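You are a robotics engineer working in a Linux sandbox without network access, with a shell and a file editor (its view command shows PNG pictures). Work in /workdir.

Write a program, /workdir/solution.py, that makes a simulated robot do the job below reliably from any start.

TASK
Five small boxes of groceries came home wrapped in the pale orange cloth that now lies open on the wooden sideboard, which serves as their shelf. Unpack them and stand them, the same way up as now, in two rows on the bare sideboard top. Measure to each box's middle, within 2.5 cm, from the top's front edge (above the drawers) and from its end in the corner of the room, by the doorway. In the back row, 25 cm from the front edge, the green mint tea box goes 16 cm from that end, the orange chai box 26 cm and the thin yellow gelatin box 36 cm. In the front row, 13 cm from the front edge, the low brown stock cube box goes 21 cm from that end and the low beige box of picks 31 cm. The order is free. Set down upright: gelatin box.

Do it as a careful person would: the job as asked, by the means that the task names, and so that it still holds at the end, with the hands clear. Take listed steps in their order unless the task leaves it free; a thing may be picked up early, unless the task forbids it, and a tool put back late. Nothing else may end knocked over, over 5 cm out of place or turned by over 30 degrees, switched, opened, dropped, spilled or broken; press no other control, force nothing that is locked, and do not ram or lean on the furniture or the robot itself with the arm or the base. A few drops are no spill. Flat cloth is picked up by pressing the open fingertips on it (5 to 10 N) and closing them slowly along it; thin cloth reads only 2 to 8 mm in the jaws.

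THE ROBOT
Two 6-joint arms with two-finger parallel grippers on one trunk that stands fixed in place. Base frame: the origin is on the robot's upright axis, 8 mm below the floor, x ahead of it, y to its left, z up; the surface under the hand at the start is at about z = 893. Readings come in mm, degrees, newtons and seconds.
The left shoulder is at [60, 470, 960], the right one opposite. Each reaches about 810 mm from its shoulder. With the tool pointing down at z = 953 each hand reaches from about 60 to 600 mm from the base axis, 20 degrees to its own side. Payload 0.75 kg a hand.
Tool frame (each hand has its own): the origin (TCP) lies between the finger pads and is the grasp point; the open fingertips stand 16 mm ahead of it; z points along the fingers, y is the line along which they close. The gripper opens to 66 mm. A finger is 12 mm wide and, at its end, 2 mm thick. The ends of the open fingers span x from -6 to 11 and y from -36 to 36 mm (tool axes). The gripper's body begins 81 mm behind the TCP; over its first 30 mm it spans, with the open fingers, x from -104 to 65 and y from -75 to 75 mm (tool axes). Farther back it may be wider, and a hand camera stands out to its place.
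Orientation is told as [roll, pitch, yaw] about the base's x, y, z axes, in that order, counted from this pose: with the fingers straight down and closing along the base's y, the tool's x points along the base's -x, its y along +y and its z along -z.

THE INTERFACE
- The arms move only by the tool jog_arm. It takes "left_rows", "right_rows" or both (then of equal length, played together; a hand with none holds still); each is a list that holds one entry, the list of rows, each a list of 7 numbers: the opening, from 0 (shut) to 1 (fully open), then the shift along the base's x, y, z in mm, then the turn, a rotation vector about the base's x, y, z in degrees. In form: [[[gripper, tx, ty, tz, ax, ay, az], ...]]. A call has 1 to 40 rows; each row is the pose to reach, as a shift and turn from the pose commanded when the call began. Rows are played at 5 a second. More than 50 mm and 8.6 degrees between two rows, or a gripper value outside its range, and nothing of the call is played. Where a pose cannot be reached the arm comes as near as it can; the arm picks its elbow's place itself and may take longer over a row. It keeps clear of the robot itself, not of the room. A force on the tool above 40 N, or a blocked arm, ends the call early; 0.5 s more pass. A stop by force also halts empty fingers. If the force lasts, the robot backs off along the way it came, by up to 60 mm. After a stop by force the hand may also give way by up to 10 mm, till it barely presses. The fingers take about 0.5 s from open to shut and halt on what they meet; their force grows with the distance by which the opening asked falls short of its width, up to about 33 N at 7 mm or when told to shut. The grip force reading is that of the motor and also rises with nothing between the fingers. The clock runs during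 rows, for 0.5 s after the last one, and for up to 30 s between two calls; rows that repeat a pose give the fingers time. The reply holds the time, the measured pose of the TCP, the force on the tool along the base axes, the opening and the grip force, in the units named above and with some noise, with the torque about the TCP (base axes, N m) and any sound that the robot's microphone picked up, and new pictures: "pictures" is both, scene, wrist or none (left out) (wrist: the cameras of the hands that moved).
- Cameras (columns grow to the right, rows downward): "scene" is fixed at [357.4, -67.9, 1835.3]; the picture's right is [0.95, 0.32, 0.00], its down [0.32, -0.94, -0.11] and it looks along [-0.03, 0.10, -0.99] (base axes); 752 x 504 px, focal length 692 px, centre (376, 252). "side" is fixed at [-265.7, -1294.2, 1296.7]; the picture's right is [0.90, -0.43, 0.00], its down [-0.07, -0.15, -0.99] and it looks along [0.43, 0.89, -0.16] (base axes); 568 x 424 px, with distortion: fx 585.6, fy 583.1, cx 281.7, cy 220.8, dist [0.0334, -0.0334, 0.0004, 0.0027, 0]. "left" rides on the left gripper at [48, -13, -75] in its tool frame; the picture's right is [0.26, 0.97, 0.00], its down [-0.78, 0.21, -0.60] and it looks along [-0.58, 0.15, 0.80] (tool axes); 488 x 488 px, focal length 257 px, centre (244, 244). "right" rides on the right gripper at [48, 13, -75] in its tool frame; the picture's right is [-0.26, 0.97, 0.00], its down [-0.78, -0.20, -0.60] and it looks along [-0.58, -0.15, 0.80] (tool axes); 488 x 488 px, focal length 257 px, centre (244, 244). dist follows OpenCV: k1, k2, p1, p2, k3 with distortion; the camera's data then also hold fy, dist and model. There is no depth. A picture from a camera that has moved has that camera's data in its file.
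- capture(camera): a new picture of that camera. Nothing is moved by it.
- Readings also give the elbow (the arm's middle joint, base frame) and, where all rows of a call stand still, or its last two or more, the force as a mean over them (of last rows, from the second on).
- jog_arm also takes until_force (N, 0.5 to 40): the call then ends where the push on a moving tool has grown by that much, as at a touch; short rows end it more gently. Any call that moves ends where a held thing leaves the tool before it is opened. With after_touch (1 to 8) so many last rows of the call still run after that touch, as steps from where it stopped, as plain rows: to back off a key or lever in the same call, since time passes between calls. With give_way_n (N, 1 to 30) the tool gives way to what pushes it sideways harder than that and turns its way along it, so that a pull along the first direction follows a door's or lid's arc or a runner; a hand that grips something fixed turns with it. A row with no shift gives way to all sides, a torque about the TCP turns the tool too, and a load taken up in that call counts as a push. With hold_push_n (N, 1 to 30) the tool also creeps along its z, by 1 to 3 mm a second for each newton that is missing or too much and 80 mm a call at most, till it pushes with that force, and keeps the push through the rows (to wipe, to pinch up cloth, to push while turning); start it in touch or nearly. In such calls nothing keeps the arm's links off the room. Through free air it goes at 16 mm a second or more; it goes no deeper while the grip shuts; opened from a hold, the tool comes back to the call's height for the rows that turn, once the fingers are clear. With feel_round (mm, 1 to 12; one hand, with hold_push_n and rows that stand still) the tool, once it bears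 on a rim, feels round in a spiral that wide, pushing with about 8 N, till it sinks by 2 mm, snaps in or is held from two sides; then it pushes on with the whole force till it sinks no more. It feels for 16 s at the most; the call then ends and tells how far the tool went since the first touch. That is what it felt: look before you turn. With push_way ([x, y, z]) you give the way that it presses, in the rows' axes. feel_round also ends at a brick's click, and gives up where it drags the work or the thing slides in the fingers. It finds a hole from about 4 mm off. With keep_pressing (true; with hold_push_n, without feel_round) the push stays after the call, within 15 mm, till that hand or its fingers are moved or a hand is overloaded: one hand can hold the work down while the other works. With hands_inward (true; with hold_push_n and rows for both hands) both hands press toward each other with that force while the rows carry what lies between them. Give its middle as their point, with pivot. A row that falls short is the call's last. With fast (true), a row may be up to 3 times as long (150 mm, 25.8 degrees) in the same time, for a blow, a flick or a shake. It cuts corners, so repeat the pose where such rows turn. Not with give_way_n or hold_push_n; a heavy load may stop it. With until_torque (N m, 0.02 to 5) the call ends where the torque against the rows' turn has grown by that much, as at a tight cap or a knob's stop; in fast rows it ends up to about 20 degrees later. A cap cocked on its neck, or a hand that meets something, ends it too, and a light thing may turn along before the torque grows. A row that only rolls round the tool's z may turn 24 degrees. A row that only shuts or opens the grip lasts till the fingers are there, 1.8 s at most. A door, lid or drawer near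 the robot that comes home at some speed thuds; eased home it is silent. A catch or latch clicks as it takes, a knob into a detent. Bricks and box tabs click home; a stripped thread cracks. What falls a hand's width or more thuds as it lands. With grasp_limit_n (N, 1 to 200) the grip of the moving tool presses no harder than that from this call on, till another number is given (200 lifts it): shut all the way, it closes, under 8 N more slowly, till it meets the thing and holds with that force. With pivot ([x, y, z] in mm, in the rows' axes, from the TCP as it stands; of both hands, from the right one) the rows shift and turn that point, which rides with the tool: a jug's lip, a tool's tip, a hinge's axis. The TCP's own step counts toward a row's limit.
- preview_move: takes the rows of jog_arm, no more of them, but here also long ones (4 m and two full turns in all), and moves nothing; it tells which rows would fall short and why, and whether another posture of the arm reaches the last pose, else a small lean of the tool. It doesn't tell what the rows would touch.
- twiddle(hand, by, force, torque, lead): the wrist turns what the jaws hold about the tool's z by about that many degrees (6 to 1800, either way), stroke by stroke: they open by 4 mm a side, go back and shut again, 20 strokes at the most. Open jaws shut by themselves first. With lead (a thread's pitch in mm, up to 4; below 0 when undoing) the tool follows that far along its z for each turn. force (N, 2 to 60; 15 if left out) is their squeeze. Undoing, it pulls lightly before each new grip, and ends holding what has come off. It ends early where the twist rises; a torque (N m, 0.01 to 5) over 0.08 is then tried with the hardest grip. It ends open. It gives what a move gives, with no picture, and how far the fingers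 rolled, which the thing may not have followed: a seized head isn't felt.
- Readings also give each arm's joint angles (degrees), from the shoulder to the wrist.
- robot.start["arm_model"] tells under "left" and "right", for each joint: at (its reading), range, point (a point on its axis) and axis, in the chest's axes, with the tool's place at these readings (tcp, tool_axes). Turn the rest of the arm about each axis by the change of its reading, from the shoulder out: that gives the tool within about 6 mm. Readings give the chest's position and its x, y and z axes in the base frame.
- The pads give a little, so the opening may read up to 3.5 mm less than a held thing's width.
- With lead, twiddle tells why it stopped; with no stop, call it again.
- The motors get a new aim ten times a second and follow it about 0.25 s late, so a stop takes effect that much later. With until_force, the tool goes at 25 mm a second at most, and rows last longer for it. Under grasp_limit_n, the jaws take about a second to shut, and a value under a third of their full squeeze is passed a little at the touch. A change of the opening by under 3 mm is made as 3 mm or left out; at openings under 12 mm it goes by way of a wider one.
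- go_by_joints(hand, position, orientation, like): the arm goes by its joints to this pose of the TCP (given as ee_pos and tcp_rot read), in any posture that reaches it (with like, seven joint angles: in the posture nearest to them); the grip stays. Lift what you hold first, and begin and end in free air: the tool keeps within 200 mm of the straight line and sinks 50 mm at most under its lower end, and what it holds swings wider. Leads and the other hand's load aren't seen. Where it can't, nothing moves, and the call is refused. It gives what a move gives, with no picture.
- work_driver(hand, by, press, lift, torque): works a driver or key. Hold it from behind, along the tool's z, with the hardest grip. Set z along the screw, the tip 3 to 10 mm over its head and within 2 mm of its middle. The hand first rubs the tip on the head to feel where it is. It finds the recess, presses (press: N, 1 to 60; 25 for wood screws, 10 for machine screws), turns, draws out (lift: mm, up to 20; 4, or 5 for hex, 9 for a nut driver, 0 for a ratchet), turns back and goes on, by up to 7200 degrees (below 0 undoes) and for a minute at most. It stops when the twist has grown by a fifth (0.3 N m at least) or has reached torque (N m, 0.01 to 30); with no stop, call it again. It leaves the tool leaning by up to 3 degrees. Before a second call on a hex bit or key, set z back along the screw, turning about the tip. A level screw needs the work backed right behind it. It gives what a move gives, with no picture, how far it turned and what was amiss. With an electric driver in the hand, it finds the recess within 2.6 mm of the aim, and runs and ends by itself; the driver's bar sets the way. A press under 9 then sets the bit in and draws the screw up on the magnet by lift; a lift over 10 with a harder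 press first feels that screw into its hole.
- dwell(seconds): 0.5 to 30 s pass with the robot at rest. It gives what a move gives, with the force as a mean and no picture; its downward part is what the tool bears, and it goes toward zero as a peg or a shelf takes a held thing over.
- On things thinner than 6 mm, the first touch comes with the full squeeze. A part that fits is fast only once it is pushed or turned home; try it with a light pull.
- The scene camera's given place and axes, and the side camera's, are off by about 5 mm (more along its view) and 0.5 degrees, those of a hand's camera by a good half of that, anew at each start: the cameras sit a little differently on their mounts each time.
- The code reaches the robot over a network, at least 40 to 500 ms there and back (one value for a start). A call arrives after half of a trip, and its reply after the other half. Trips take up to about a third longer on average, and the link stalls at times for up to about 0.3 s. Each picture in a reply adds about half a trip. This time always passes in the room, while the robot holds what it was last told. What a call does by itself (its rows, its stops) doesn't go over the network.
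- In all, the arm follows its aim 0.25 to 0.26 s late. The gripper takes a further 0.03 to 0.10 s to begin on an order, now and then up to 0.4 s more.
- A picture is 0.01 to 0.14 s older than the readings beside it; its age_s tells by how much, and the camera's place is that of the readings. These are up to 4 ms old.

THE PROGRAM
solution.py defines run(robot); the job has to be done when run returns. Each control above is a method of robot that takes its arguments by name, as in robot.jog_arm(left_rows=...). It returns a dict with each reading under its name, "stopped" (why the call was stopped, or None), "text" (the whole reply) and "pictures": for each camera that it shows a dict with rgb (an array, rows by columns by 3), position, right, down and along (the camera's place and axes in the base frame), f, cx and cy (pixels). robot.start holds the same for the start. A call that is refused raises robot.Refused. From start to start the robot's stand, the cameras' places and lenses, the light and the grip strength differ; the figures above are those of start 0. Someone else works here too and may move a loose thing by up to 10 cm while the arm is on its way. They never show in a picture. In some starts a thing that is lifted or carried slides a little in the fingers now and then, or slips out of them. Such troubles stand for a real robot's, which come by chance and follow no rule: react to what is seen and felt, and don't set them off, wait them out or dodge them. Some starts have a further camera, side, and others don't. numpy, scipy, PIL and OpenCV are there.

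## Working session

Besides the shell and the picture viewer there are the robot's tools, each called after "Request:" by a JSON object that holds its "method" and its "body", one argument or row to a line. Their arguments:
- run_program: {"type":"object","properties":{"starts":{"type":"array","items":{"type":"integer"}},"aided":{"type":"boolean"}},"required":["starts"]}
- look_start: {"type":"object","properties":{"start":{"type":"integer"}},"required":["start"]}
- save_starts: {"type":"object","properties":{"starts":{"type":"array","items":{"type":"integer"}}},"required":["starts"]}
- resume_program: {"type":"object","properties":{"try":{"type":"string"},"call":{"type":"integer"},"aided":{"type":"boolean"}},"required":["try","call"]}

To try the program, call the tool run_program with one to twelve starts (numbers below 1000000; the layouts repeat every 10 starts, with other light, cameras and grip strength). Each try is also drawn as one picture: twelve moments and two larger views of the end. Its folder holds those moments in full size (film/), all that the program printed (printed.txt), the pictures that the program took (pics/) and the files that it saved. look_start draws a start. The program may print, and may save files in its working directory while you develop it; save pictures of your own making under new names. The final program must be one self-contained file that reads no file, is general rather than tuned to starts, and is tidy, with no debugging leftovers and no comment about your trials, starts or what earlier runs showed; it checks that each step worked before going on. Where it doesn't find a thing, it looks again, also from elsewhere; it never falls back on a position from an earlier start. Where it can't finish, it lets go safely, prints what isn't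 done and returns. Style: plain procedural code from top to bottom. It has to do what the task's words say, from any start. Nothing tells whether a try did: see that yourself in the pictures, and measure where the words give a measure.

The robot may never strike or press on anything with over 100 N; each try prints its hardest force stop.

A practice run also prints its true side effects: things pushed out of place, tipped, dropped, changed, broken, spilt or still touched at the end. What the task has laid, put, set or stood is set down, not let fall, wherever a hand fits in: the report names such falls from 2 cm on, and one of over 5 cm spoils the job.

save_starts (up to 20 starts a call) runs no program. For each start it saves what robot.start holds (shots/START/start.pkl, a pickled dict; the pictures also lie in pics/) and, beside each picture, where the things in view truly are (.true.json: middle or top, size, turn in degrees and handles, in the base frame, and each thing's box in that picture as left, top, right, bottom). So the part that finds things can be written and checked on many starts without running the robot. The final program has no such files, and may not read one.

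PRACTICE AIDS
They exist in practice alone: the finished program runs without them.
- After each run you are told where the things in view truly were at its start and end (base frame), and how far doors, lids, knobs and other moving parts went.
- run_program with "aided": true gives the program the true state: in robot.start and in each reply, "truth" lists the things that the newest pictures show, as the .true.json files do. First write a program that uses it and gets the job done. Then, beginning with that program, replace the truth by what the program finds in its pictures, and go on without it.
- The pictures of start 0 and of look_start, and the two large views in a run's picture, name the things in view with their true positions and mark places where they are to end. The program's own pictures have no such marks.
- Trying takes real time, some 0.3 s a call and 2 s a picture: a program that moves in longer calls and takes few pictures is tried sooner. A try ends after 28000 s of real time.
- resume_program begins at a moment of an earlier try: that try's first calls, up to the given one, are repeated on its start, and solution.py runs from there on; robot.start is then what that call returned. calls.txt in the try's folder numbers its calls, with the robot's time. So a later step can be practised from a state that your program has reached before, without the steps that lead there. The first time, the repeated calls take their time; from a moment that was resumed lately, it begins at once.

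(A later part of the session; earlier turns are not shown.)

```bash
cd /workdir/dev; ls; cat build.py; wc -l motion.py vision.py survey.py hand.py plan.py job.py; cat motion.py
```

```text
__pycache__
arm.py
build.py
common.py
devlog.py
digest.py
ed.py
fing.py
fingfit.py
fingfit2.py
force_n.txt
force_search.py
hand.py
job.py
kin.py
kinerr.pkl
motion.py
old
out.txt
pics.py
plan.py
show.py
survey.py
sysid.py
sysid2.py
t_34.py
t_hand.py
t_match.py
t_match2.py
t_plan.py
t_survey.py
t_top.py
vision.py
"""python build.py [final] -> /workdir/solution.py"""
import sys,re
final=len(sys.argv)>1
HEAD='''"""Moves five grocery boxes from a cloth into two rows on the sideboard top."""
import functools
import itertools

import cv2
import numpy as np
from scipy import ndimage, spatial
'''
if not final: HEAD+="import sys; sys.path.insert(0,'/workdir/dev')\nfrom devlog import *\n"
parts=[]
for m in('motion','vision','survey','hand','plan','job'):
    L=[l for l in open(f'/workdir/dev/{m}.py').read().split('\n') if not re.match(r'(from|import) ',l) and not(final and l.endswith('#dev'))]
    parts.append('\n'.join(L).strip('\n'))
open('/workdir/solution.py','w').write(HEAD+'\n'+'\n\n\n'.join(parts)+'\n')
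  159 motion.py
  185 vision.py
  174 survey.py
   30 hand.py
  206 plan.py
  268 job.py
 1022 total
import cv2
import numpy as np
from devlog import *  #dev

JOINTS = [0, 1, 3, 4, 5, 6]
PLAY = np.array([0.18, 1.2, 0.5, 0.18, 0.24, 0.17])
SAG = np.array([0.0, 1.4, 0.3, 0.0, -0.3, 0.0])
JAW, SQUEEZE = 66.0, 8.0
UP = np.array([0.0, 0.0, 1.0])


def rotation(vector_deg):
    return cv2.Rodrigues(np.radians(np.asarray(vector_deg, float)))[0]


def turn_of(matrix):
    return np.degrees(cv2.Rodrigues(np.ascontiguousarray(matrix))[0].ravel())


def pose_of(axes, origin):
    pose = np.eye(4)
    pose[:3, :3], pose[:3, 3] = axes, origin
    return pose


def between(a, b, share):
    turn = turn_of(b[:3, :3] @ a[:3, :3].T)
    return pose_of(rotation(share * turn) @ a[:3, :3], a[:3, 3] + share * (b[:3, 3] - a[:3, 3]))


def step_of(a, b):
    return np.r_[b[:3, 3] - a[:3, 3], turn_of(b[:3, :3] @ a[:3, :3].T)]


def nudged(pose, step):
    return pose_of(rotation(step[3:]) @ pose[:3, :3], pose[:3, 3] + step[:3])


def raised(pose, height):
    return pose_of(pose[:3, :3], pose[:3, 3] + height * UP)


def parts_of(a, b, shift, turn):
    step = step_of(a, b)
    return int(max(np.linalg.norm(step[:3]) / shift, np.linalg.norm(step[3:]) / turn)) + 1


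def poses_between(a, b, shift, turn):
    count = parts_of(a, b, shift, turn)
    return [between(a, b, (part + 1) / count) for part in range(count)]


def make_arm(start, name):
    model = start["arm_model"][name]
    chest = pose_of(np.array(start["chest axes"]).T, start["chest position"])
    left, _, right = np.linalg.svd(np.array(model["tool_axes"]).T)
    axes = np.array(model["axis"])[JOINTS] @ chest[:3, :3].T
    arm = dict(name=name, at=np.array(model["at"])[JOINTS],
               points=np.array(model["point"])[JOINTS] @ chest[:3, :3].T + chest[:3, 3],
               axes=axes / np.linalg.norm(axes, axis=1, keepdims=True),
               home=chest @ pose_of(left @ right, model["tcp"]),
               play=PLAY.copy(), doubt=np.diag((0.2 * PLAY) ** 2), lag=np.zeros(6), taut=np.zeros(6, bool),
               error=np.zeros(6), grip=1.0, side=1 if name == "left" else -1)
    read_arm(arm, start)
    return arm


def forward(arm, angles):
    chain, axes, points = np.eye(4), [], []
    for axis, point, angle in zip(arm["axes"], arm["points"], angles - arm["at"]):
        axes.append(chain[:3, :3] @ axis)
        points.append(chain[:3, :3] @ point + chain[:3, 3])
        turn = rotation(axis * angle)
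        chain = chain @ pose_of(turn, point - turn @ point)
    tool = chain @ arm["home"]
    return tool, np.c_[np.radians(np.cross(axes, tool[:3, 3] - np.array(points))), axes].T


def inverse(arm, target, angles):
    for _ in range(25):
        tool, jacobian = forward(arm, angles)
        change = np.linalg.solve(jacobian.T @ jacobian + 1e-4 * np.eye(6), jacobian.T @ step_of(tool, target))
        angles = angles + change * min(1.0, 10 / max(np.abs(change).max(), 1e-9))
        angles[2] = max(angles[2], 20)
        if np.abs(change).max() < 0.005:
            break
    return angles


def read_arm(arm, reply):
    name = arm["name"]
    angles = np.array(reply[name + "_joint angles"])[JOINTS]
    tool, jacobian = forward(arm, angles)
    miss = np.array(reply[name + "_ee_pos"]) - tool[:3, 3]
    place = jacobian[:3]
    arm["angles"] = angles + place.T @ np.linalg.solve(place @ place.T + 2 * np.eye(3), miss)
    arm["tool"] = pose_of(forward(arm, arm["angles"])[0][:3, :3], reply[name + "_ee_pos"])
    arm["width"] = reply[name + "_width"]


def play_rows(robot, arm, steps, pictures="none"):
    rows = [[arm["grip"], *map(float, step)] for step in steps]
    reply = robot.jog_arm(**{arm["name"] + "_rows": [rows]}, grasp_limit_n=SQUEEZE, pictures=pictures)
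    read_arm(arm, reply)
    if reply["stopped"]:
        arm["lag"], arm["taut"] = np.zeros(6), np.zeros(6, bool)
        log('STOP', reply["stopped"])  #dev
    return reply


def set_jaw(robot, arm, width):
    arm["grip"] = width / JAW
    play_rows(robot, arm, np.zeros((2, 6)))
    log('   jaw', width, arm["width"])  #dev


def aims_for(arm, target, pace):
    """Poses to command so that the tool itself goes straight to the target: each joint is led by its play."""
    angles = anchor = arm["angles"]
    lag, here = arm["lag"], arm["tool"]
    shift = np.r_[forward(arm, angles)[0][:3, 3] - here[:3, 3], 0, 0, 0]
    aims = [forward(arm, angles + lag - SAG)[0]]
    parts = parts_of(here, target, pace, 0.2 * pace)
    for share in np.r_[np.arange(0.5, parts), parts] / parts:
        angles = inverse(arm, nudged(between(here, target, share), shift), angles)
        moves = np.abs(angles - anchor) > 0.06
        lag = np.where(moves, np.sign(angles - anchor) * arm["play"], lag)
        anchor = np.where(moves, angles, anchor)
        aims += poses_between(aims[-1], forward(arm, angles + lag - SAG)[0], 45, 7.5)
    return aims + aims[-1:], angles, lag


def learn_play(arm, short, way):
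    """Corrects the joints' play by how far they have stopped short of their aims."""
    jacobian = forward(arm, arm["angles"])[1]
    effect = jacobian * np.where(arm["taut"], way - np.sign(arm["lag"]), 0)
    unsure = np.where(arm["taut"], 0.03, arm["play"]) ** 2
    noise = np.diag(np.array([1.0, 1.0, 1.5, 0.3, 0.3, 0.3]) ** 2) + jacobian * unsure @ jacobian.T
    doubt = arm["doubt"] + np.diag((0.02 * PLAY) ** 2)
    gain = doubt @ effect.T @ np.linalg.inv(effect @ doubt @ effect.T + noise)
    arm["play"] = np.clip(arm["play"] + gain @ jacobian @ short, 0.4 * PLAY, 2 * PLAY)
    arm["doubt"] = doubt - gain @ effect @ doubt


def jog(robot, arm, target, pace, learn=False, pictures="none"):
    """Moves the tool, by pace mm a row, to a pose given as the robot reads it."""
    aims, angles, lag = aims_for(arm, target, pace)
    before, way = arm["angles"], np.sign(lag)
    for first in range(0, len(aims) - 1, 40):
        reply = play_rows(robot, arm, [step_of(aims[first], aim) for aim in aims[first + 1:first + 41]], pictures)
        if reply["stopped"]:
            return reply
    short = angles - arm["angles"]
    log('   jog', arm["name"], len(aims) - 1, 'miss', step_of(target, arm["tool"]), 'w', arm["width"], 'F', np.array(reply[arm["name"] + "_force"]), 'q4 %.0f' % arm["angles"][2], reply["stopped"] or '')  #dev
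    if learn:
        learn_play(arm, short, way)
    arm["taut"] = ((arm["angles"] - before) * way > 0.12) | (arm["taut"] & (lag == arm["lag"]))
    arm["lag"] = np.where(arm["taut"], way * arm["play"], np.clip(lag + short, -arm["play"], arm["play"]))
    return reply
```

```bash
cd /workdir/dev; cat vision.py
```

```text
from motion import *
from scipy import ndimage

BINS = 12
STEP, SEAM = 0, 1
LOCKED = np.full(6, 1e-3)
FINE = (13, 9, 6, 4, 3, 2)


def carry(pose, points):
    return points @ pose[:3, :3].T + pose[:3, 3]


def camera_of(picture):
    left, _, right = np.linalg.svd(np.array([picture["right"], picture["down"], picture["along"]]).T)
    return pose_of(left @ right, picture["position"])


def view_of(picture):
    red, green, blue = cv2.split(np.log(picture["rgb"].astype(np.float32) + 15))
    light = (red + green + blue) / 3
    colour = cv2.merge([light, 2.0 * (red - green), 1.2 * (green - blue)])
    rows, columns = np.mgrid[-7:8, -7:8]
    steps, seams = [], []
    for angle in np.arange(BINS) * np.pi / BINS:
        across = columns * np.cos(angle) + rows * np.sin(angle)
        along = rows * np.cos(angle) - columns * np.sin(angle)
        bell = np.exp(-across ** 2 / 2 - along ** 2 / 18)
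        slope, dip = across * bell, (across ** 2 - (across ** 2 * bell).sum() / bell.sum()) * bell
        steps.append(np.linalg.norm(cv2.filter2D(colour, -1, 2 * slope / np.abs(slope).sum()), axis=2))
        seams.append(np.maximum(cv2.filter2D(light, -1, 2 * dip / np.abs(dip).sum()), 0))
    raw = np.array(steps + seams)
    peaks = np.maximum(raw - np.array([cv2.GaussianBlur(layer, (0, 0), 4) for layer in raw]), 0)
    half = np.repeat([0.05, 0.025], BINS).astype(np.float32)[:, None, None]
    return dict(raw=raw, edges=peaks / (peaks + half), colour=colour, f=picture["f"],
                centre=np.array([picture["cx"], picture["cy"]]) - 0.5, free=np.ones(light.shape, bool))


def pixels(view, camera, points):
    local = (points - camera[:3, 3]) @ camera[:3, :3]
    return view["centre"] + view["f"] * local[..., :2] / np.maximum(local[..., 2:], 1.0)


def in_sight(view, spots):
    height, width = view["free"].shape
    x, y = np.moveaxis(np.rint(spots).astype(int), -1, 0)
    inside = (x > 3) & (y > 3) & (x < width - 4) & (y < height - 4)
    return inside & view["free"][np.clip(y, 0, height - 1), np.clip(x, 0, width - 1)]


def line_marks(first, last, count, kind=STEP, weight=1.0):
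    first, last = np.array(first, float), np.array(last, float)
    points = first + np.outer(np.linspace(0.1, 0.9, count), last - first)
    return np.c_[points, np.tile(np.r_[(last - first) / np.linalg.norm(last - first), kind, weight], (count, 1))]


def box_marks(size, pose, eye, count=8):
    half, eye = np.array(size) / 2, (eye - pose[:3, 3]) @ pose[:3, :3]
    marks = []
    for along in range(3):
        a, b = [axis for axis in range(3) if axis != along]
        for sign_a, sign_b in ((1, 1), (1, -1), (-1, 1), (-1, -1)):
            facing = [sign * eye[axis] - half[axis] for sign, axis in ((sign_a, a), (sign_b, b))]
            if max(facing) > 0:
                middle, reach = np.zeros(3), np.eye(3)[along] * half[along]
                middle[a], middle[b] = sign_a * half[a], sign_b * half[b]
                weight = 0.5 if min(facing) > 0 or middle[2] < 0 else 1.0
                marks.append(line_marks(middle - reach, middle + reach, count, STEP, weight))
    if eye[2] > half[2] + 5:
        marks.append(line_marks(half * [-1, 0, 1], half * [1, 0, 1], count, SEAM, 1.5))
    return np.vstack(marks)


def hidden_by(box, eye, points):
    eye, rays = (eye - box["pose"][:3, 3]) @ box["pose"][:3, :3], (points - eye) @ box["pose"][:3, :3]
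    half = np.array(box["size"]) / 2 + 1
    ends = np.array([-half - eye, half - eye])[:, None] / np.where(np.abs(rays) < 1e-6, 1e-6, rays)
    enter, leave = ends.min(0).max(1), ends.max(0).min(1)
    return (enter < leave) & (enter < 1) & (leave > 0)


def gather(bodies, eye, count=8):
    """Rows of (point, direction, kind, weight, index of body) for the edges that the eye can see."""
    found = []
    for index, body in enumerate(bodies):
        marks = box_marks(body["size"], body["pose"], eye, count) if "size" in body else body["marks"]
        marks = np.c_[carry(body["pose"], marks[:, :3]), marks[:, 3:6] @ body["pose"][:3, :3].T, marks[:, 6:],
                      np.full(len(marks), index)]
        for other in bodies:
            if other is not body and "size" in other:
                marks = marks[~hidden_by(other, eye, marks[:, :3])]
        found.append(marks)
    return np.vstack(found)


def draw_marks(view, camera, marks):
    """Where the marks fall in the picture, their normals there and the edge layer that answers to each."""
    spots = pixels(view, camera, marks[..., :3])
    along = pixels(view, camera, marks[..., :3] + marks[..., 3:6]) - spots
    angle = np.arctan2(along[..., 0], -along[..., 1])
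    layer = np.rint(angle * BINS / np.pi).astype(int) % BINS + BINS * marks[..., 6].astype(int)
    return spots, np.stack([np.cos(angle), np.sin(angle)], -1), layer


def seek_edges(view, spots, normals, layer, radius):
    offsets = np.arange(-radius - 1, radius + 1.1, 0.5)
    probes = spots[:, None] + offsets[:, None] * normals[:, None]
    where = [np.repeat(layer[:, None], len(offsets), 1), probes[..., 1], probes[..., 0]]
    raw = ndimage.gaussian_filter1d(ndimage.map_coordinates(view["raw"], where, order=1, mode="nearest"), 1.0, axis=1)
    edges = ndimage.map_coordinates(view["edges"], where, order=1)[:, 1:-1]
    low, mid, high = raw[:, :-2], raw[:, 1:-1], raw[:, 2:]
    merit = edges * ((mid >= low) & (mid > high)) * np.exp(-(offsets[1:-1] / radius) ** 2)
    pick = np.arange(len(spots)), merit.argmax(1)
    fine = 0.25 * (high - low)[pick] / np.maximum((2 * mid - low - high)[pick], 1e-6)
    return offsets[1:-1][pick[1]] + np.clip(fine, -0.5, 0.5), edges[pick] * (merit[pick] > 0)


def fit_edges(view, camera, bodies, radii, count=8):
    """Moves the camera and the bodies, each within its spread about its expected pose, onto the picture's edges."""
    things = [dict(thing) for thing in bodies + [camera]]
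    bodies, camera = things[:-1], things[-1]
    firmness = 1 / np.concatenate([thing["spread"] for thing in things]) ** 2
    for radius in radii:
        marks = gather(bodies, camera["pose"][:3, 3], count)
        spots, normals, layer = draw_marks(view, camera["pose"], marks)
        seen = in_sight(view, spots)
        marks, spots, normals, layer = marks[seen], spots[seen], normals[seen], layer[seen]
        miss, strength = seek_edges(view, spots, normals, layer, radius)
        owner, axes = marks[:, 8].astype(int), camera["pose"][:3, :3]
        depth = (marks[:, :3] - camera["pose"][:3, 3]) @ axes[:, 2]
        pull = np.c_[normals * view["f"], -((spots - view["centre"]) * normals).sum(1)] / depth[:, None] @ axes.T
        jacobian = np.zeros((len(marks), len(things), 6))
        for index, thing in enumerate(things):
            share = -np.ones(len(marks)) if thing is camera else 1.0 * (owner == index)
            twist = np.radians(np.cross(marks[:, :3] - thing["pose"][:3, 3], pull))
            jacobian[:, index] = np.c_[pull, twist] * share[:, None]
        jacobian = jacobian.reshape(len(marks), 6 * len(things))
        away = np.concatenate([step_of(thing["expected"], thing["pose"]) for thing in things])
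        change = np.zeros(len(away))
        for scale in (1.0, 0.5, 0.35):
            weight = marks[:, 7] * strength / (1 + ((miss - jacobian @ change) / (scale * radius)) ** 2) ** 2 * 4 / count
            normal = jacobian.T * weight @ jacobian + np.diag(firmness)
            change = np.linalg.solve(normal, jacobian.T @ (weight * miss) - firmness * away)
        for thing, step in zip(things, change.reshape(-1, 6)):
            thing["pose"] = nudged(thing["pose"], step)
    match = marks[:, 7] * strength * np.exp(-((miss - jacobian @ change) / 1.5) ** 2)
    for index, body in enumerate(bodies):
        body["shown"] = marks[owner == index, 7].sum() / count
        body["match"] = match[owner == index].sum() / count / max(body["shown"], 1e-6)
    camera["score"] = (match - 0.25 * marks[:, 7]).sum() / count - 0.05 * (firmness * (away + change) ** 2).sum()
    camera["raw"] = np.c_[owner, marks[:, 6:8], strength, miss - jacobian @ change], (firmness * (away + change) ** 2).sum()  #dev
    return camera, bodies


def thing_at(pose, spread, **more):
    return dict(more, pose=pose, expected=pose, spread=np.array(spread, float))


def find_camera(view, camera, bodies, reach):
    """Finds a hand camera's pose among known bodies: slides trial projections over the picture, refines the best."""
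    pad = reach // 2
    coarse = np.array([cv2.GaussianBlur(cv2.dilate(layer, np.ones((3, 3))), (0, 0), 2) for layer in view["edges"]])
    coarse = (coarse - coarse[:, view["free"]].mean(1)[:, None, None]) * view["free"]
    coarse = np.pad(coarse[:, ::2, ::2], ((0, 0), (2 * pad, 2 * pad), (2 * pad, 2 * pad)))
    windows = np.lib.stride_tricks.sliding_window_view(coarse, (2 * pad + 1, 2 * pad + 1), (1, 2))
    marks = gather(bodies, camera["pose"][:3, 3], 4)
    random = np.random.default_rng(0)
    trials = []
    for _ in range(3 * reach):
        pose = nudged(camera["pose"], random.normal(0, 0.8, 6) * camera["spread"])
        spots, _, layer = draw_marks(view, pose, marks)
        x, y = np.rint(spots / 2).astype(int).T + pad
        near = (x >= 0) & (y >= 0) & (x < windows.shape[2]) & (y < windows.shape[1])
        votes = np.tensordot(marks[near, 7].astype(np.float32), windows[layer[near], y[near], x[near]], 1)
        down, right = np.array(np.unravel_index(votes.argmax(), votes.shape)) * 2 - 2 * pad
        middle = np.median(spots[near], 0) - view["centre"] if near.any() else np.zeros(2)
        old, new = np.r_[middle, view["f"]], np.r_[middle + [right, down], view["f"]]
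        pan = np.cross(new, old) / np.linalg.norm(old) / np.linalg.norm(new)
        trials.append((votes.max(), nudged(pose, np.r_[0, 0, 0, pose[:3, :3] @ np.degrees(pan)])))
    trials.sort(key=lambda trial: -trial[0])
    fixed = [dict(body, spread=LOCKED) for body in bodies]
    poses = [camera["pose"]] + [pose for _, pose in trials[:7]]
    best = max((fit_edges(view, dict(camera, pose=pose), fixed, (10, 7, 5, 4, 3), 5)[0] for pose in poses),
               key=lambda trial: trial["score"])
    return fit_edges(view, best, bodies, (6, 5, 4, 3, 2.5, 2))
```

```bash
cd /workdir/dev; cat survey.py
```

```text
from vision import *
import itertools, functools
from scipy import spatial

TOP_HEIGHT, TOP_DEPTH = 893.0, 365.0
# size in mm; lid colour as it differs from the wood's; goal from the top's end and from its front edge
BOXES = {
    "mint tea": dict(size=(70, 60, 60), tint=(0.19, -0.67, -0.16), goal=(160, 250)),
    "gelatin": dict(size=(70, 25, 80), tint=(0.30, -0.26, -0.04), goal=(360, 250)),
    "chai": dict(size=(70, 60, 60), tint=(0.09, 0.24, 0.02), goal=(260, 250)),
    "stock cube": dict(size=(60, 35, 30), tint=(0.02, 0.04, -0.03), goal=(210, 130)),
    "picks": dict(size=(70, 40, 30), tint=(0.27, -0.19, -0.10), goal=(310, 130)),
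}
TINT_SPREAD = np.array([0.12, 0.08, 0.08])


def standing(x, y, z, yaw):
    return pose_of(rotation(UP * yaw), (x, y, z))


def yaw_of(pose):
    return np.degrees(np.arctan2(pose[1, 0], pose[0, 0]))


def grid(xs, ys, z):
    return np.stack(np.broadcast_arrays(np.array(xs, float)[:, None], np.array(ys, float), float(z)), -1)


def colours_at(view, camera, points):
    spots = pixels(view, camera, points).astype(np.float32)
    colours = cv2.remap(view["colour"], spots, None, cv2.INTER_LINEAR)
    return np.ma.array(colours, mask=np.repeat(~in_sight(view, spots)[..., None], 3, -1))


def warmth_along(view, camera, points):
    """How much like wood the picture is along the grid's first axis, and how that changes."""
    colours = colours_at(view, camera, points)
    warmth = colours[..., 1] + colours[..., 2]
    steps = warmth[4:] - warmth[:-4]
    return (np.ma.array(np.ma.median(warmth, 1), mask=warmth.count(1) < 16),
            np.pad(np.ma.median(steps, 1).filled(0) * (steps.count(1) >= 16), 2))


def top_body(end):
    last = 600 if end is None else end
    marks = [line_marks((x, -500, 0), (x, last, 0), 40) for x in (0, TOP_DEPTH)]
    if end is not None:
        marks.append(line_marks((0, end, 0), (TOP_DEPTH, end, 0), 16))
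    return thing_at(np.eye(4), LOCKED, marks=np.vstack(marks))


def find_top(view, camera):
    """The top's frame in the base frame: x from the front edge to the wall, y toward the end in the corner."""
    xs, span, trials = np.arange(100, 900, 2), int(TOP_DEPTH / 2), []
    for yaw in np.arange(-20, 20.1, 0.5):
        points = carry(standing(0, 0, TOP_HEIGHT, yaw), grid(xs, range(-250, 450, 10), 0))
        warmth, steps = warmth_along(view, camera, points)
        inside = ndimage.minimum_filter1d(warmth.filled(9), span - 12)[span // 2:][:len(xs) - span]
        score = ndimage.maximum_filter1d(np.clip(steps, 0, 0.2), 7)[:-span] - steps[span:] + inside * (inside < 9)
        trials.append((score.max(), yaw, xs[score.argmax()]))
    _, yaw, front = max(trials)
    top = standing(0, 0, TOP_HEIGHT, yaw) @ standing(front, 0, 0, 0)
    eye = thing_at(np.linalg.inv(top) @ camera, [20, 20, 7, 0.3, 0.3, 3])
    eye, (edges,) = fit_edges(view, eye, [top_body(None)], (8, 6, 5, 4, 3, 2.5, 2))
    return (camera @ np.linalg.inv(eye["pose"])) if edges["match"] > 0.25 else None


def find_end(view, camera):
    ys = np.arange(150, 900, 2)
    steps = warmth_along(view, camera, grid(range(20, 350, 8), ys, 0).transpose(1, 0, 2))[1]
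    near = np.arange(steps.argmin() - 2, steps.argmin() + 3).clip(0, len(ys) - 1)
    return np.average(ys[near], weights=steps[near] ** 2) if steps.min() < -0.2 else None


def lid_trials(view, camera, wood, box, end):
    """The likeliest poses of a box on the top, by its lid's outline, seam and colour."""
    length, width, height = box["size"]
    middle, half = np.array([TOP_DEPTH / 2, (end - 350) / 2, height + 3]), np.array([TOP_DEPTH, end + 350]) / 2
    alike = np.float32(6 - np.linalg.norm((view["colour"] - wood - box["tint"]) / TINT_SPREAD, axis=2)).clip(0)
    corners, trials = np.float32([[0, 0], [99, 0], [99, 99], [0, 99]]), []
    for yaw in range(0, 180, 6):
        turn = standing(*middle, yaw)
        cells = (np.abs(turn[:2, :2].T) @ half + 40).astype(int)
        spots = pixels(view, camera, carry(turn, np.c_[2 * corners - cells, np.zeros(4)]))
        warp = cv2.getPerspectiveTransform(np.float32(spots), corners)
        layers = draw_marks(view, camera, np.c_[[middle] * 3, turn[:3, [0, 1, 0]].T, [STEP, STEP, SEAM]])[2]
        sides, ends, seam, score = (cv2.warpPerspective(layer, warp, cells) for layer in [*view["edges"][layers], alike])
        along, across = int(0.4 * length), int(0.4 * width)
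        score = 1.5 * cv2.blur(seam, (along, 1)) + 0.3 * cv2.blur(score, (along, across))
        sides, ends = cv2.blur(sides, (along, 1)).clip(0, 0.5), cv2.blur(ends, (1, across)).clip(0, 0.5)
        for sign in (-1, 1):
            score += np.roll(sides, sign * round(width / 4), 0) + np.roll(ends, sign * round(length / 4), 1)
        for _ in range(8):
            row, column = np.unravel_index(score.argmax(), score.shape)
            point = carry(turn, np.r_[2 * np.array([column, row]) - cells, 0])
            if (np.abs(point - middle)[:2] < half).all():
                trials.append((score[row, column], *point[:2], yaw))
            score[max(row - 6, 0):row + 7, max(column - 6, 0):column + 7] = -9
    best = []
    for _, x, y, yaw in sorted(trials, reverse=True):
        if len(best) < 5 and all(np.hypot(x - pose[0, 3], y - pose[1, 3]) > 8 for pose in best):
            best.append(standing(x, y, height / 2 + 3, yaw))
    return best


def wood_of(view, camera):
    return np.ma.median(colours_at(view, camera, grid(range(30, 340, 8), range(-250, 450, 8), 0)), (0, 1)).filled(0)


def tint_miss(view, camera, wood, box):
    length, width, height = box["size"]
    lid = grid(np.linspace(-0.4, 0.4, 9) * length, np.array([-0.35, -0.2, 0.2, 0.35]) * width, height / 2)
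    colours = colours_at(view, camera, carry(box["pose"], lid))
    return np.linalg.norm(((colours - wood - box["tint"]) / TINT_SPREAD).filled(1.5), axis=2).clip(0, 8).mean()


def gap_between(box, other):
    """The free space between two upright boxes, seen from above; below zero where they overlap."""
    axes = np.vstack([box["pose"][:2, :2].T, other["pose"][:2, :2].T])
    widths = sum(np.abs(axes @ each["pose"][:2, :2]) @ each["size"][:2] for each in (box, other))
    return (np.abs(axes @ (other["pose"] - box["pose"])[:2, 3]) - widths / 2).max()


def corners_of(box):
    return carry(box["pose"], np.array(list(itertools.product((-0.5, 0.5), repeat=3))) * box["size"])


def shape_of(view, camera, points, rim):
    outline = cv2.convexHull(np.int32(np.rint(pixels(view, camera, points))))
    shape = cv2.fillConvexPoly(np.zeros(view["free"].shape, np.uint8), outline, 1)
    return cv2.dilate(shape, np.ones((2 * rim + 1, 2 * rim + 1))) > 0


def is_vacant(room, box):
    """Whether a hand camera has seen that this box does not stand in this place."""
    return any(other["name"] == box["name"] and np.linalg.norm((other["pose"] - box["pose"])[:2, 3]) < 8
               for other in room["vacant"])


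def find_boxes(room, view, camera):
    """Takes the best fitting box first and wipes its edges out, so that no other can borrow them."""
    view, wood, eye = dict(view, edges=view["edges"].copy()), wood_of(view, camera), thing_at(camera, LOCKED)
    spread = [4, 4, 1, 0.1, 0.1, 6]
    trials = [thing_at(pose, spread, name=name, favour=0.0, **box)
              for name, box in BOXES.items() for pose in lid_trials(view, camera, wood, box, room["end"] or 600)]
    trials += [thing_at(standing(*box["pose"][:2, 3], box["size"][2] / 2 + 3, yaw_of(box["pose"])), spread,
                        name=name, favour=0.1, **BOXES[name]) for name, box in room["boxes"].items()]
    found = {}
    while trials:
        trials = [fit_edges(view, eye, [trial], (2,) if found else (3, 2.5, 2, 2))[1][0] for trial in trials]
        for trial in trials:
            trial["merit"] = (trial["match"] * min(trial["shown"] / 6, 1) - 0.06 * tint_miss(view, camera, wood, trial)
                              + trial["favour"] - 0.15 * is_vacant(room, trial))
        best = max(trials, key=lambda trial: trial["merit"])
        best["alt"] = max([t["merit"] for t in trials if t["name"] == best["name"] and gap_between(t, best) > -6] + [0])  #dev
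        if best["merit"] < 0.24:
            break
        found[best["name"]] = best
        trials = [trial for trial in trials if trial["name"] != best["name"] and gap_between(trial, best) > -6]
        view["edges"][:, shape_of(view, camera, corners_of(best), 2)] *= 0.3
    return found


def map_ground(room, view, camera):
    """Sorts what is seen of the top into bare wood, cloth and clutter."""
    points = grid(range(25, 340, 8), range(-600, int(room["end"] or 400) - 20, 8), 0)
    wood = wood_of(view, camera)
    for box in room["boxes"].values():
        view["free"] &= ~shape_of(view, camera, corners_of(box), 5)
    tint = colours_at(view, camera, points) - wood
    pink = ndimage.median_filter((0.5 * tint[..., 1] - tint[..., 2]).filled(0.07), 3)
    foreign = tint[..., 1:].sum(2).filled(0) < -0.8 * wood[1:].sum()
    for kind, where in (("bare", pink < 0.06), ("cloth", pink > 0.08), ("clutter", foreign)):
        room[kind] = spatial.cKDTree(points[ndimage.binary_opening(where)][:, :2])
```

```bash
cd /workdir/dev; cat hand.py
```

```text
from survey import *

# a finger's edges and outline in the tool frame; y counts outward from its pad
FINGER_EDGES = [((-13.4, 3.35, -25), (-2.75, 0.73, 10), 8), ((0, 0.1, 14.5), (6, 0.14, 14.65), 4),
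                ((9.74, 2.76, 12), (14.68, 10.8, -10), 8)]
FINGER_HULL = np.array([(-2, 0, 15), (9, 0, 15), (9, 3, 15), (15, 11, -10), (22, 50, -42), (-25, 5, -62), (-30, 5, -80),
                        (-25, 60, -70)])


def finger_marks(width):
    return np.vstack([line_marks(*(np.array(ends) + [0, width / 2, 0]) * [1, side, 1], count)
                      for side in (-1, 1) for *ends, count in FINGER_EDGES])


def find_mount(arm, picture):
    """Finds where the hand camera truly sits on the tool, from the fingers in its picture."""
    told = thing_at(np.linalg.inv(arm["tool"]) @ camera_of(picture), [2.5, 2.5, 2.5, 0.3, 0.3, 0.3])
    fingers = thing_at(np.eye(4), LOCKED, marks=finger_marks(arm["width"]))
    camera, (fingers,) = find_camera(view_of(picture), told, [fingers], 20)
    arm["mount_seen"] = fingers["match"] > 0.7
    arm["mount"] = (camera if arm["mount_seen"] else told)["pose"]
    log('MOUNT', arm["name"], '%.2f' % fingers["match"], step_of(told["pose"], camera["pose"]))  #dev


def hand_view(arm, picture):
    view = view_of(picture)
    for side in (-1, 1):
        view["free"] &= ~shape_of(view, arm["mount"], (FINGER_HULL + [0, arm["width"] / 2, 0]) * [1, side, 1], 4)
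    view["edges"] *= view["free"]
    return view
```

```bash
cd /workdir/dev; cat plan.py
```

```text
from hand import *

WRIST = 200.0
TRAVEL_HEIGHT = 140.0
# How much room a move keeps, roomy first: clearance, stretch from shoulder to wrist, gap between finger and box and
# heights to carry at; and how a grip may differ from the plain one: slid along the box, higher up, rolled and yawed.
ROOMY = dict(margin=11, reach=575, slack=13, lifts=(25, 52), grips=([0], [0], [0], [0]))
CLOSE = dict(margin=6, reach=590, slack=9, lifts=(25, 52, 80), grips=([0, 16, -16], [0], [0], [0]))
TIGHT = dict(margin=2, reach=600, slack=5, lifts=(25, 52, 80, 105), grips=([0, 18, -18], [0, 6], [0], [0]))
ASKEW = dict(TIGHT, grips=([0, 14, -14], [3], [0, 10, -10, 20, -20], [0, 10, -10, 20, -20]))
LEEWAYS = (ROOMY, CLOSE, TIGHT)


def block(xs, ys, zs, spacing=13):
    spans = [np.linspace(low, high, int((high - low) / spacing) + 2) for low, high in (xs, ys, zs)]
    return np.stack(np.meshgrid(*spans), -1).reshape(-1, 3)


@functools.lru_cache
def box_cloud(size, spacing):
    return block(*np.outer(size, (-0.5, 0.5)), spacing)


@functools.lru_cache
def hand_cloud(width):
    """Points that fill the fingers, their rail, the cameras and the wrist, in the tool frame."""
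    finger = np.vstack([block((-back, front), (width / 2, width / 2 + thick), (z - 4, z)) for z, back, front, thick in
                        ((16, 3, 10, 3), (3, 6, 12, 7), (-10, 10, 15, 12), (-23, 14, 18, 20), (-36, 18, 21, 30),
                         (-49, 25, 25, 42), (-65, 25, 25, 42))])
    return np.vstack([finger, finger * [1, -1, 1], block((-32, 32), (-75, 75), (-90, -81)),
                      block((-104, -50), (-22, 22), (-100, -81)), block((36, 65), (-30, 30), (-95, -62)),
                      block((20, 45), (-40, 40), (-220, -100))])


def clearance(room, name, points):
    """How near the points come to the walls, the top, foreign things on it and the boxes other than the named one."""
    gaps = [TOP_DEPTH + 10 - points[:, 0].max(), room["end"] + 10 - points[:, 1].max(), 3 * points[:, 2].min()]
    points = points[points[:, 2] < 100]
    gaps.append(room["clutter"].query(points[points[:, 2] < 45, :2], distance_upper_bound=25)[0].min(initial=99) - 5)
    for other, box in room["boxes"].items():
        if other != name:
            outside = np.abs((points - box["pose"][:3, 3]) @ box["pose"][:3, :3]) - np.array(box["size"]) / 2
            gaps.append(np.linalg.norm(outside.clip(0), axis=1).min(initial=99))
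    return min(gaps)


def gaps_around(room, box):
    return {name: gap_between(box, other) for name, other in room["boxes"].items() if name != box["name"]}


def wrist_offset(room, arm, pose):
    return pose[:3, 3] - WRIST * pose[:3, 2] - (arm["points"][1] - room["top"][:3, 3]) @ room["top"][:3, :3]


def in_reach(room, arm, pose, reach):
    """Whether the arm gets there without stretching out or twisting the hand's camera away from the shoulder."""
    offset = wrist_offset(room, arm, pose)
    facing = -offset[:2] @ pose[:2, 0] / np.linalg.norm(offset[:2]) / np.linalg.norm(pose[:2, 0])
    return np.linalg.norm(offset) < reach and facing > -0.4


def backed(pose, height):
    """The tool drawn back along its fingers till it is so much higher."""
    return pose_of(pose[:3, :3], pose[:3, 3] + pose[:3, 2] * height / pose[2, 2])


def aloft(room, arm, pose):
    """The pose above all boxes, and within reach, from which the hand comes down to this one."""
    pose = backed(pose, max(TRAVEL_HEIGHT - pose[2, 3], 0))
    offset = wrist_offset(room, arm, pose)
    pose[:2, 3] -= offset[:2] * max(1 - np.sqrt(585 ** 2 - offset[2] ** 2) / np.linalg.norm(offset[:2]), 0)
    return pose


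def keeps_failing(room, box, hold):
    return sum((np.abs(step_of(pose, box["pose"] @ hold)) < 7).all() for pose in room["failed"][box["name"]]) >= 2


def grips_on(room, arms, box, leeway):
    """Ways to take a box by its broad faces, plain ones first; the hold is the tool's pose in the box's frame."""
    height = box["size"][2]
    variants = sorted(itertools.product(*leeway["grips"]), key=lambda variant: np.abs(variant) @ [1, 3, 3, 3])
    for (slide, rise, roll, yaw), lean, arm, side in itertools.product(variants, range(0, 46, 5), arms, (0, 180)):
        axes = rotation(UP * (side + yaw)) @ rotation([roll, 0, 0]) @ rotation([0, lean, 0]) @ np.diag([1, -1, -1])
        hold = pose_of(axes, (slide, 0, max(height - 15, 27) + rise - height / 2))
        if in_reach(room, arm, box["pose"] @ hold, leeway["reach"]) and not keeps_failing(room, box, hold):
            x, y, z = carry(np.linalg.inv(hold), box_cloud(box["size"], 4)).T
            between_pads = y[(z < 16) & (np.abs(x - 3) < 10 - 0.25 * z)]
            hold[:3, 3] += axes[:, 1] * (between_pads.max() + between_pads.min()) / 2
            span = round(np.ptp(between_pads))
            grip = dict(arm=arm, name=box["name"], hold=hold, span=span, opening=min(JAW, span + 2 * leeway["slack"]))
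            grip["tag"] = '%s%d m%d%s' % (arm["name"][0].upper(), lean, leeway["margin"], str((slide, rise, roll, yaw)).replace(' ', '') if any((slide, rise, roll, yaw)) else '')  #dev
            if span <= max(box["size"][1], JAW - 10) and hand_fits(room, grip, box["pose"], leeway["margin"]):
                yield grip


def hand_fits(room, grip, place, margin):
    return all(clearance(room, grip["name"], carry(backed(place @ grip["hold"], height), hand_cloud(grip["opening"])))
               > margin for height in (0, 20, 45, 70))


def way_is_free(room, name, cloud, path, margin):
    """Whether the load passes everything with room to spare; only near the path's ends may it come as near as margin."""
    for pose in (pose for a, b in zip(path, path[1:]) for pose in poses_between(a, b, 15, 10)):
        gone = min(np.linalg.norm((pose - end)[:2, 3]) for end in (path[0], path[-1]))
        if clearance(room, name, carry(pose, cloud)) < max(margin, min(ROOMY["margin"], margin + 0.1 * gone)):
            return False
    return True


def plan_carry(room, grip, box, target, leeway):
    """The grip, with the lowest free way to carry the box to the target as the box's poses; None if there is none."""
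    arm, hold = grip["arm"], grip["hold"]
    if not (in_reach(room, arm, target @ hold, leeway["reach"])
            and hand_fits(room, grip, target, max(leeway["margin"], CLOSE["margin"]))):
        return None
    cloud = np.vstack([carry(hold, hand_cloud(grip["span"])), box_cloud(box["size"], 13)])
    (x0, y0), (x1, y1) = box["pose"][:2, 3], target[:2, 3]
    routes = ([], [(x0, y1)], [(x1, y0)], [(x0, y0 - 20), (x1, y0 - 20)])
    for lift, bends in itertools.product(leeway["lifts"], routes):
        first, last = raised(box["pose"], lift), raised(target, lift)
        path = [first] + [pose_of(last[:3, :3], (x, y, first[2, 3])) for x, y in bends] + [last]
        if (all(in_reach(room, arm, pose @ hold, min(leeway["reach"] + 8, TIGHT["reach"] + 2)) for pose in path)
                and way_is_free(room, box["name"], cloud, path, leeway["margin"])):
            return dict(grip, path=path, target=target)
    return None


def goal_of(room, box):
    from_end, from_front = box["goal"]
    return standing(from_front, room["end"] - from_end, box["size"][2] / 2, 90 if yaw_of(box["pose"]) > 0 else -90)


def first_of(plans):
    return next(filter(None, plans), None)


def plan_direct(room, arms, box, leeway):
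    goal = goal_of(room, box)
    if min(gaps_around(room, dict(box, pose=goal)).values(), default=99) < 10:
        return None
    return first_of(plan_carry(room, grip, box, goal, leeway) for grip in grips_on(room, arms, box, leeway))


def resting_spots(room, arms, box):
    """Free places to stand a box for a while, clear of the cloth's rim; handy ones on the bare top come first."""
    spots = []
    for x, y in itertools.product(range(80, 260, 20), range(-120, int(room["end"]) - 90, 20)):
        spot = dict(box, pose=pose_of(goal_of(room, box)[:3, :3], (x, y, box["size"][2] / 2)))
        ground = carry(spot["pose"], box_cloud(box["size"], 13))[:, :2]
        on_cloth, on_wood = (room[kind].query(ground)[0].min() < 10 for kind in ("cloth", "bare"))
        gap = min([50, *gaps_around(room, spot).values()])
        if gap > 15 and not (on_cloth and on_wood) and np.linalg.norm(box["pose"][:2, 3] - [x, y]) > 25:
            stretch = max(np.linalg.norm(wrist_offset(room, arm, spot["pose"])[:2]) for arm in arms)
            spots.append((stretch + 60 * on_cloth - 3 * gap, dict(spot, pose=raised(spot["pose"], 5 * on_cloth))))
    return [spot for _, spot in sorted(spots, key=lambda entry: entry[0])]


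def without(room, names):
    return dict(room, boxes={name: box for name, box in room["boxes"].items() if name not in names})


def plan_relay(room, arms, box, leeway, making_way_for=None):
    """A move to a spot from which the box can later be taken to its goal with another grip."""
    grips = list(itertools.islice(grips_on(room, arms, box, leeway), 30))
    onward = dict(ROOMY, reach=565, margin=13) if leeway is ROOMY else dict(CLOSE, reach=580, margin=8)
    later = without(room, [making_way_for])
    spots = (spot for spot in (resting_spots(room, arms, box) if grips else [])
             if gaps_around(room, spot).get(making_way_for, 99) > 50 and plan_direct(later, arms, spot, onward))
    return first_of(plan_carry(room, grip, box, spot["pose"], leeway) for spot in spots for grip in grips)


def plan_toward_goal(room, arms, boxes):
    return first_of(planner(room, arms, box, leeway)
                    for leeway in LEEWAYS for box in boxes for planner in (plan_direct, plan_relay))


def plan_askew(room, arms, boxes):
    """Fetches a box from near the wall, or from the end of the arms' reach, with the fingers not square to it."""
    return first_of(plan_relay(room, arms, box, ASKEW) for box in boxes)


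def plan_making_way(room, arms, box, planner):
    """A move that sets aside a neighbour that keeps the planner from moving the box."""
    others = [name for name in gaps_around(room, box) if name not in room["aside"]]
    for group in itertools.chain(itertools.combinations(others, 1), itertools.combinations(others, 2)):
        if planner(without(room, group), arms, [box]):
            plans = [first_of(plan_relay(room, arms, room["boxes"][name], leeway, box["name"]) for leeway in LEEWAYS)
                     for name in group]
            if all(plans):
                room["aside"].append(group[0])
                return plans[0]
    return None


def plan_next(room, arms, boxes, last):
    """The next move for these boxes. The one moved last is finished first; those set aside wait for the rest."""
    due = sorted((box for box in boxes if box["name"] not in room["aside"]),
                 key=lambda box: len(room["failed"][box["name"]]) // 2)
    plan = first_of(plan_direct(room, arms, box, leeway) for box in due if box["name"] == last for leeway in (ROOMY, CLOSE))
    for planner in (plan_toward_goal, plan_askew):
        plan = plan or planner(room, arms, due) or first_of(plan_making_way(room, arms, box, planner) for box in due)
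    if plan or not room["aside"]:
        return plan
    room["aside"].clear()
    return plan_next(room, arms, boxes, None)
```

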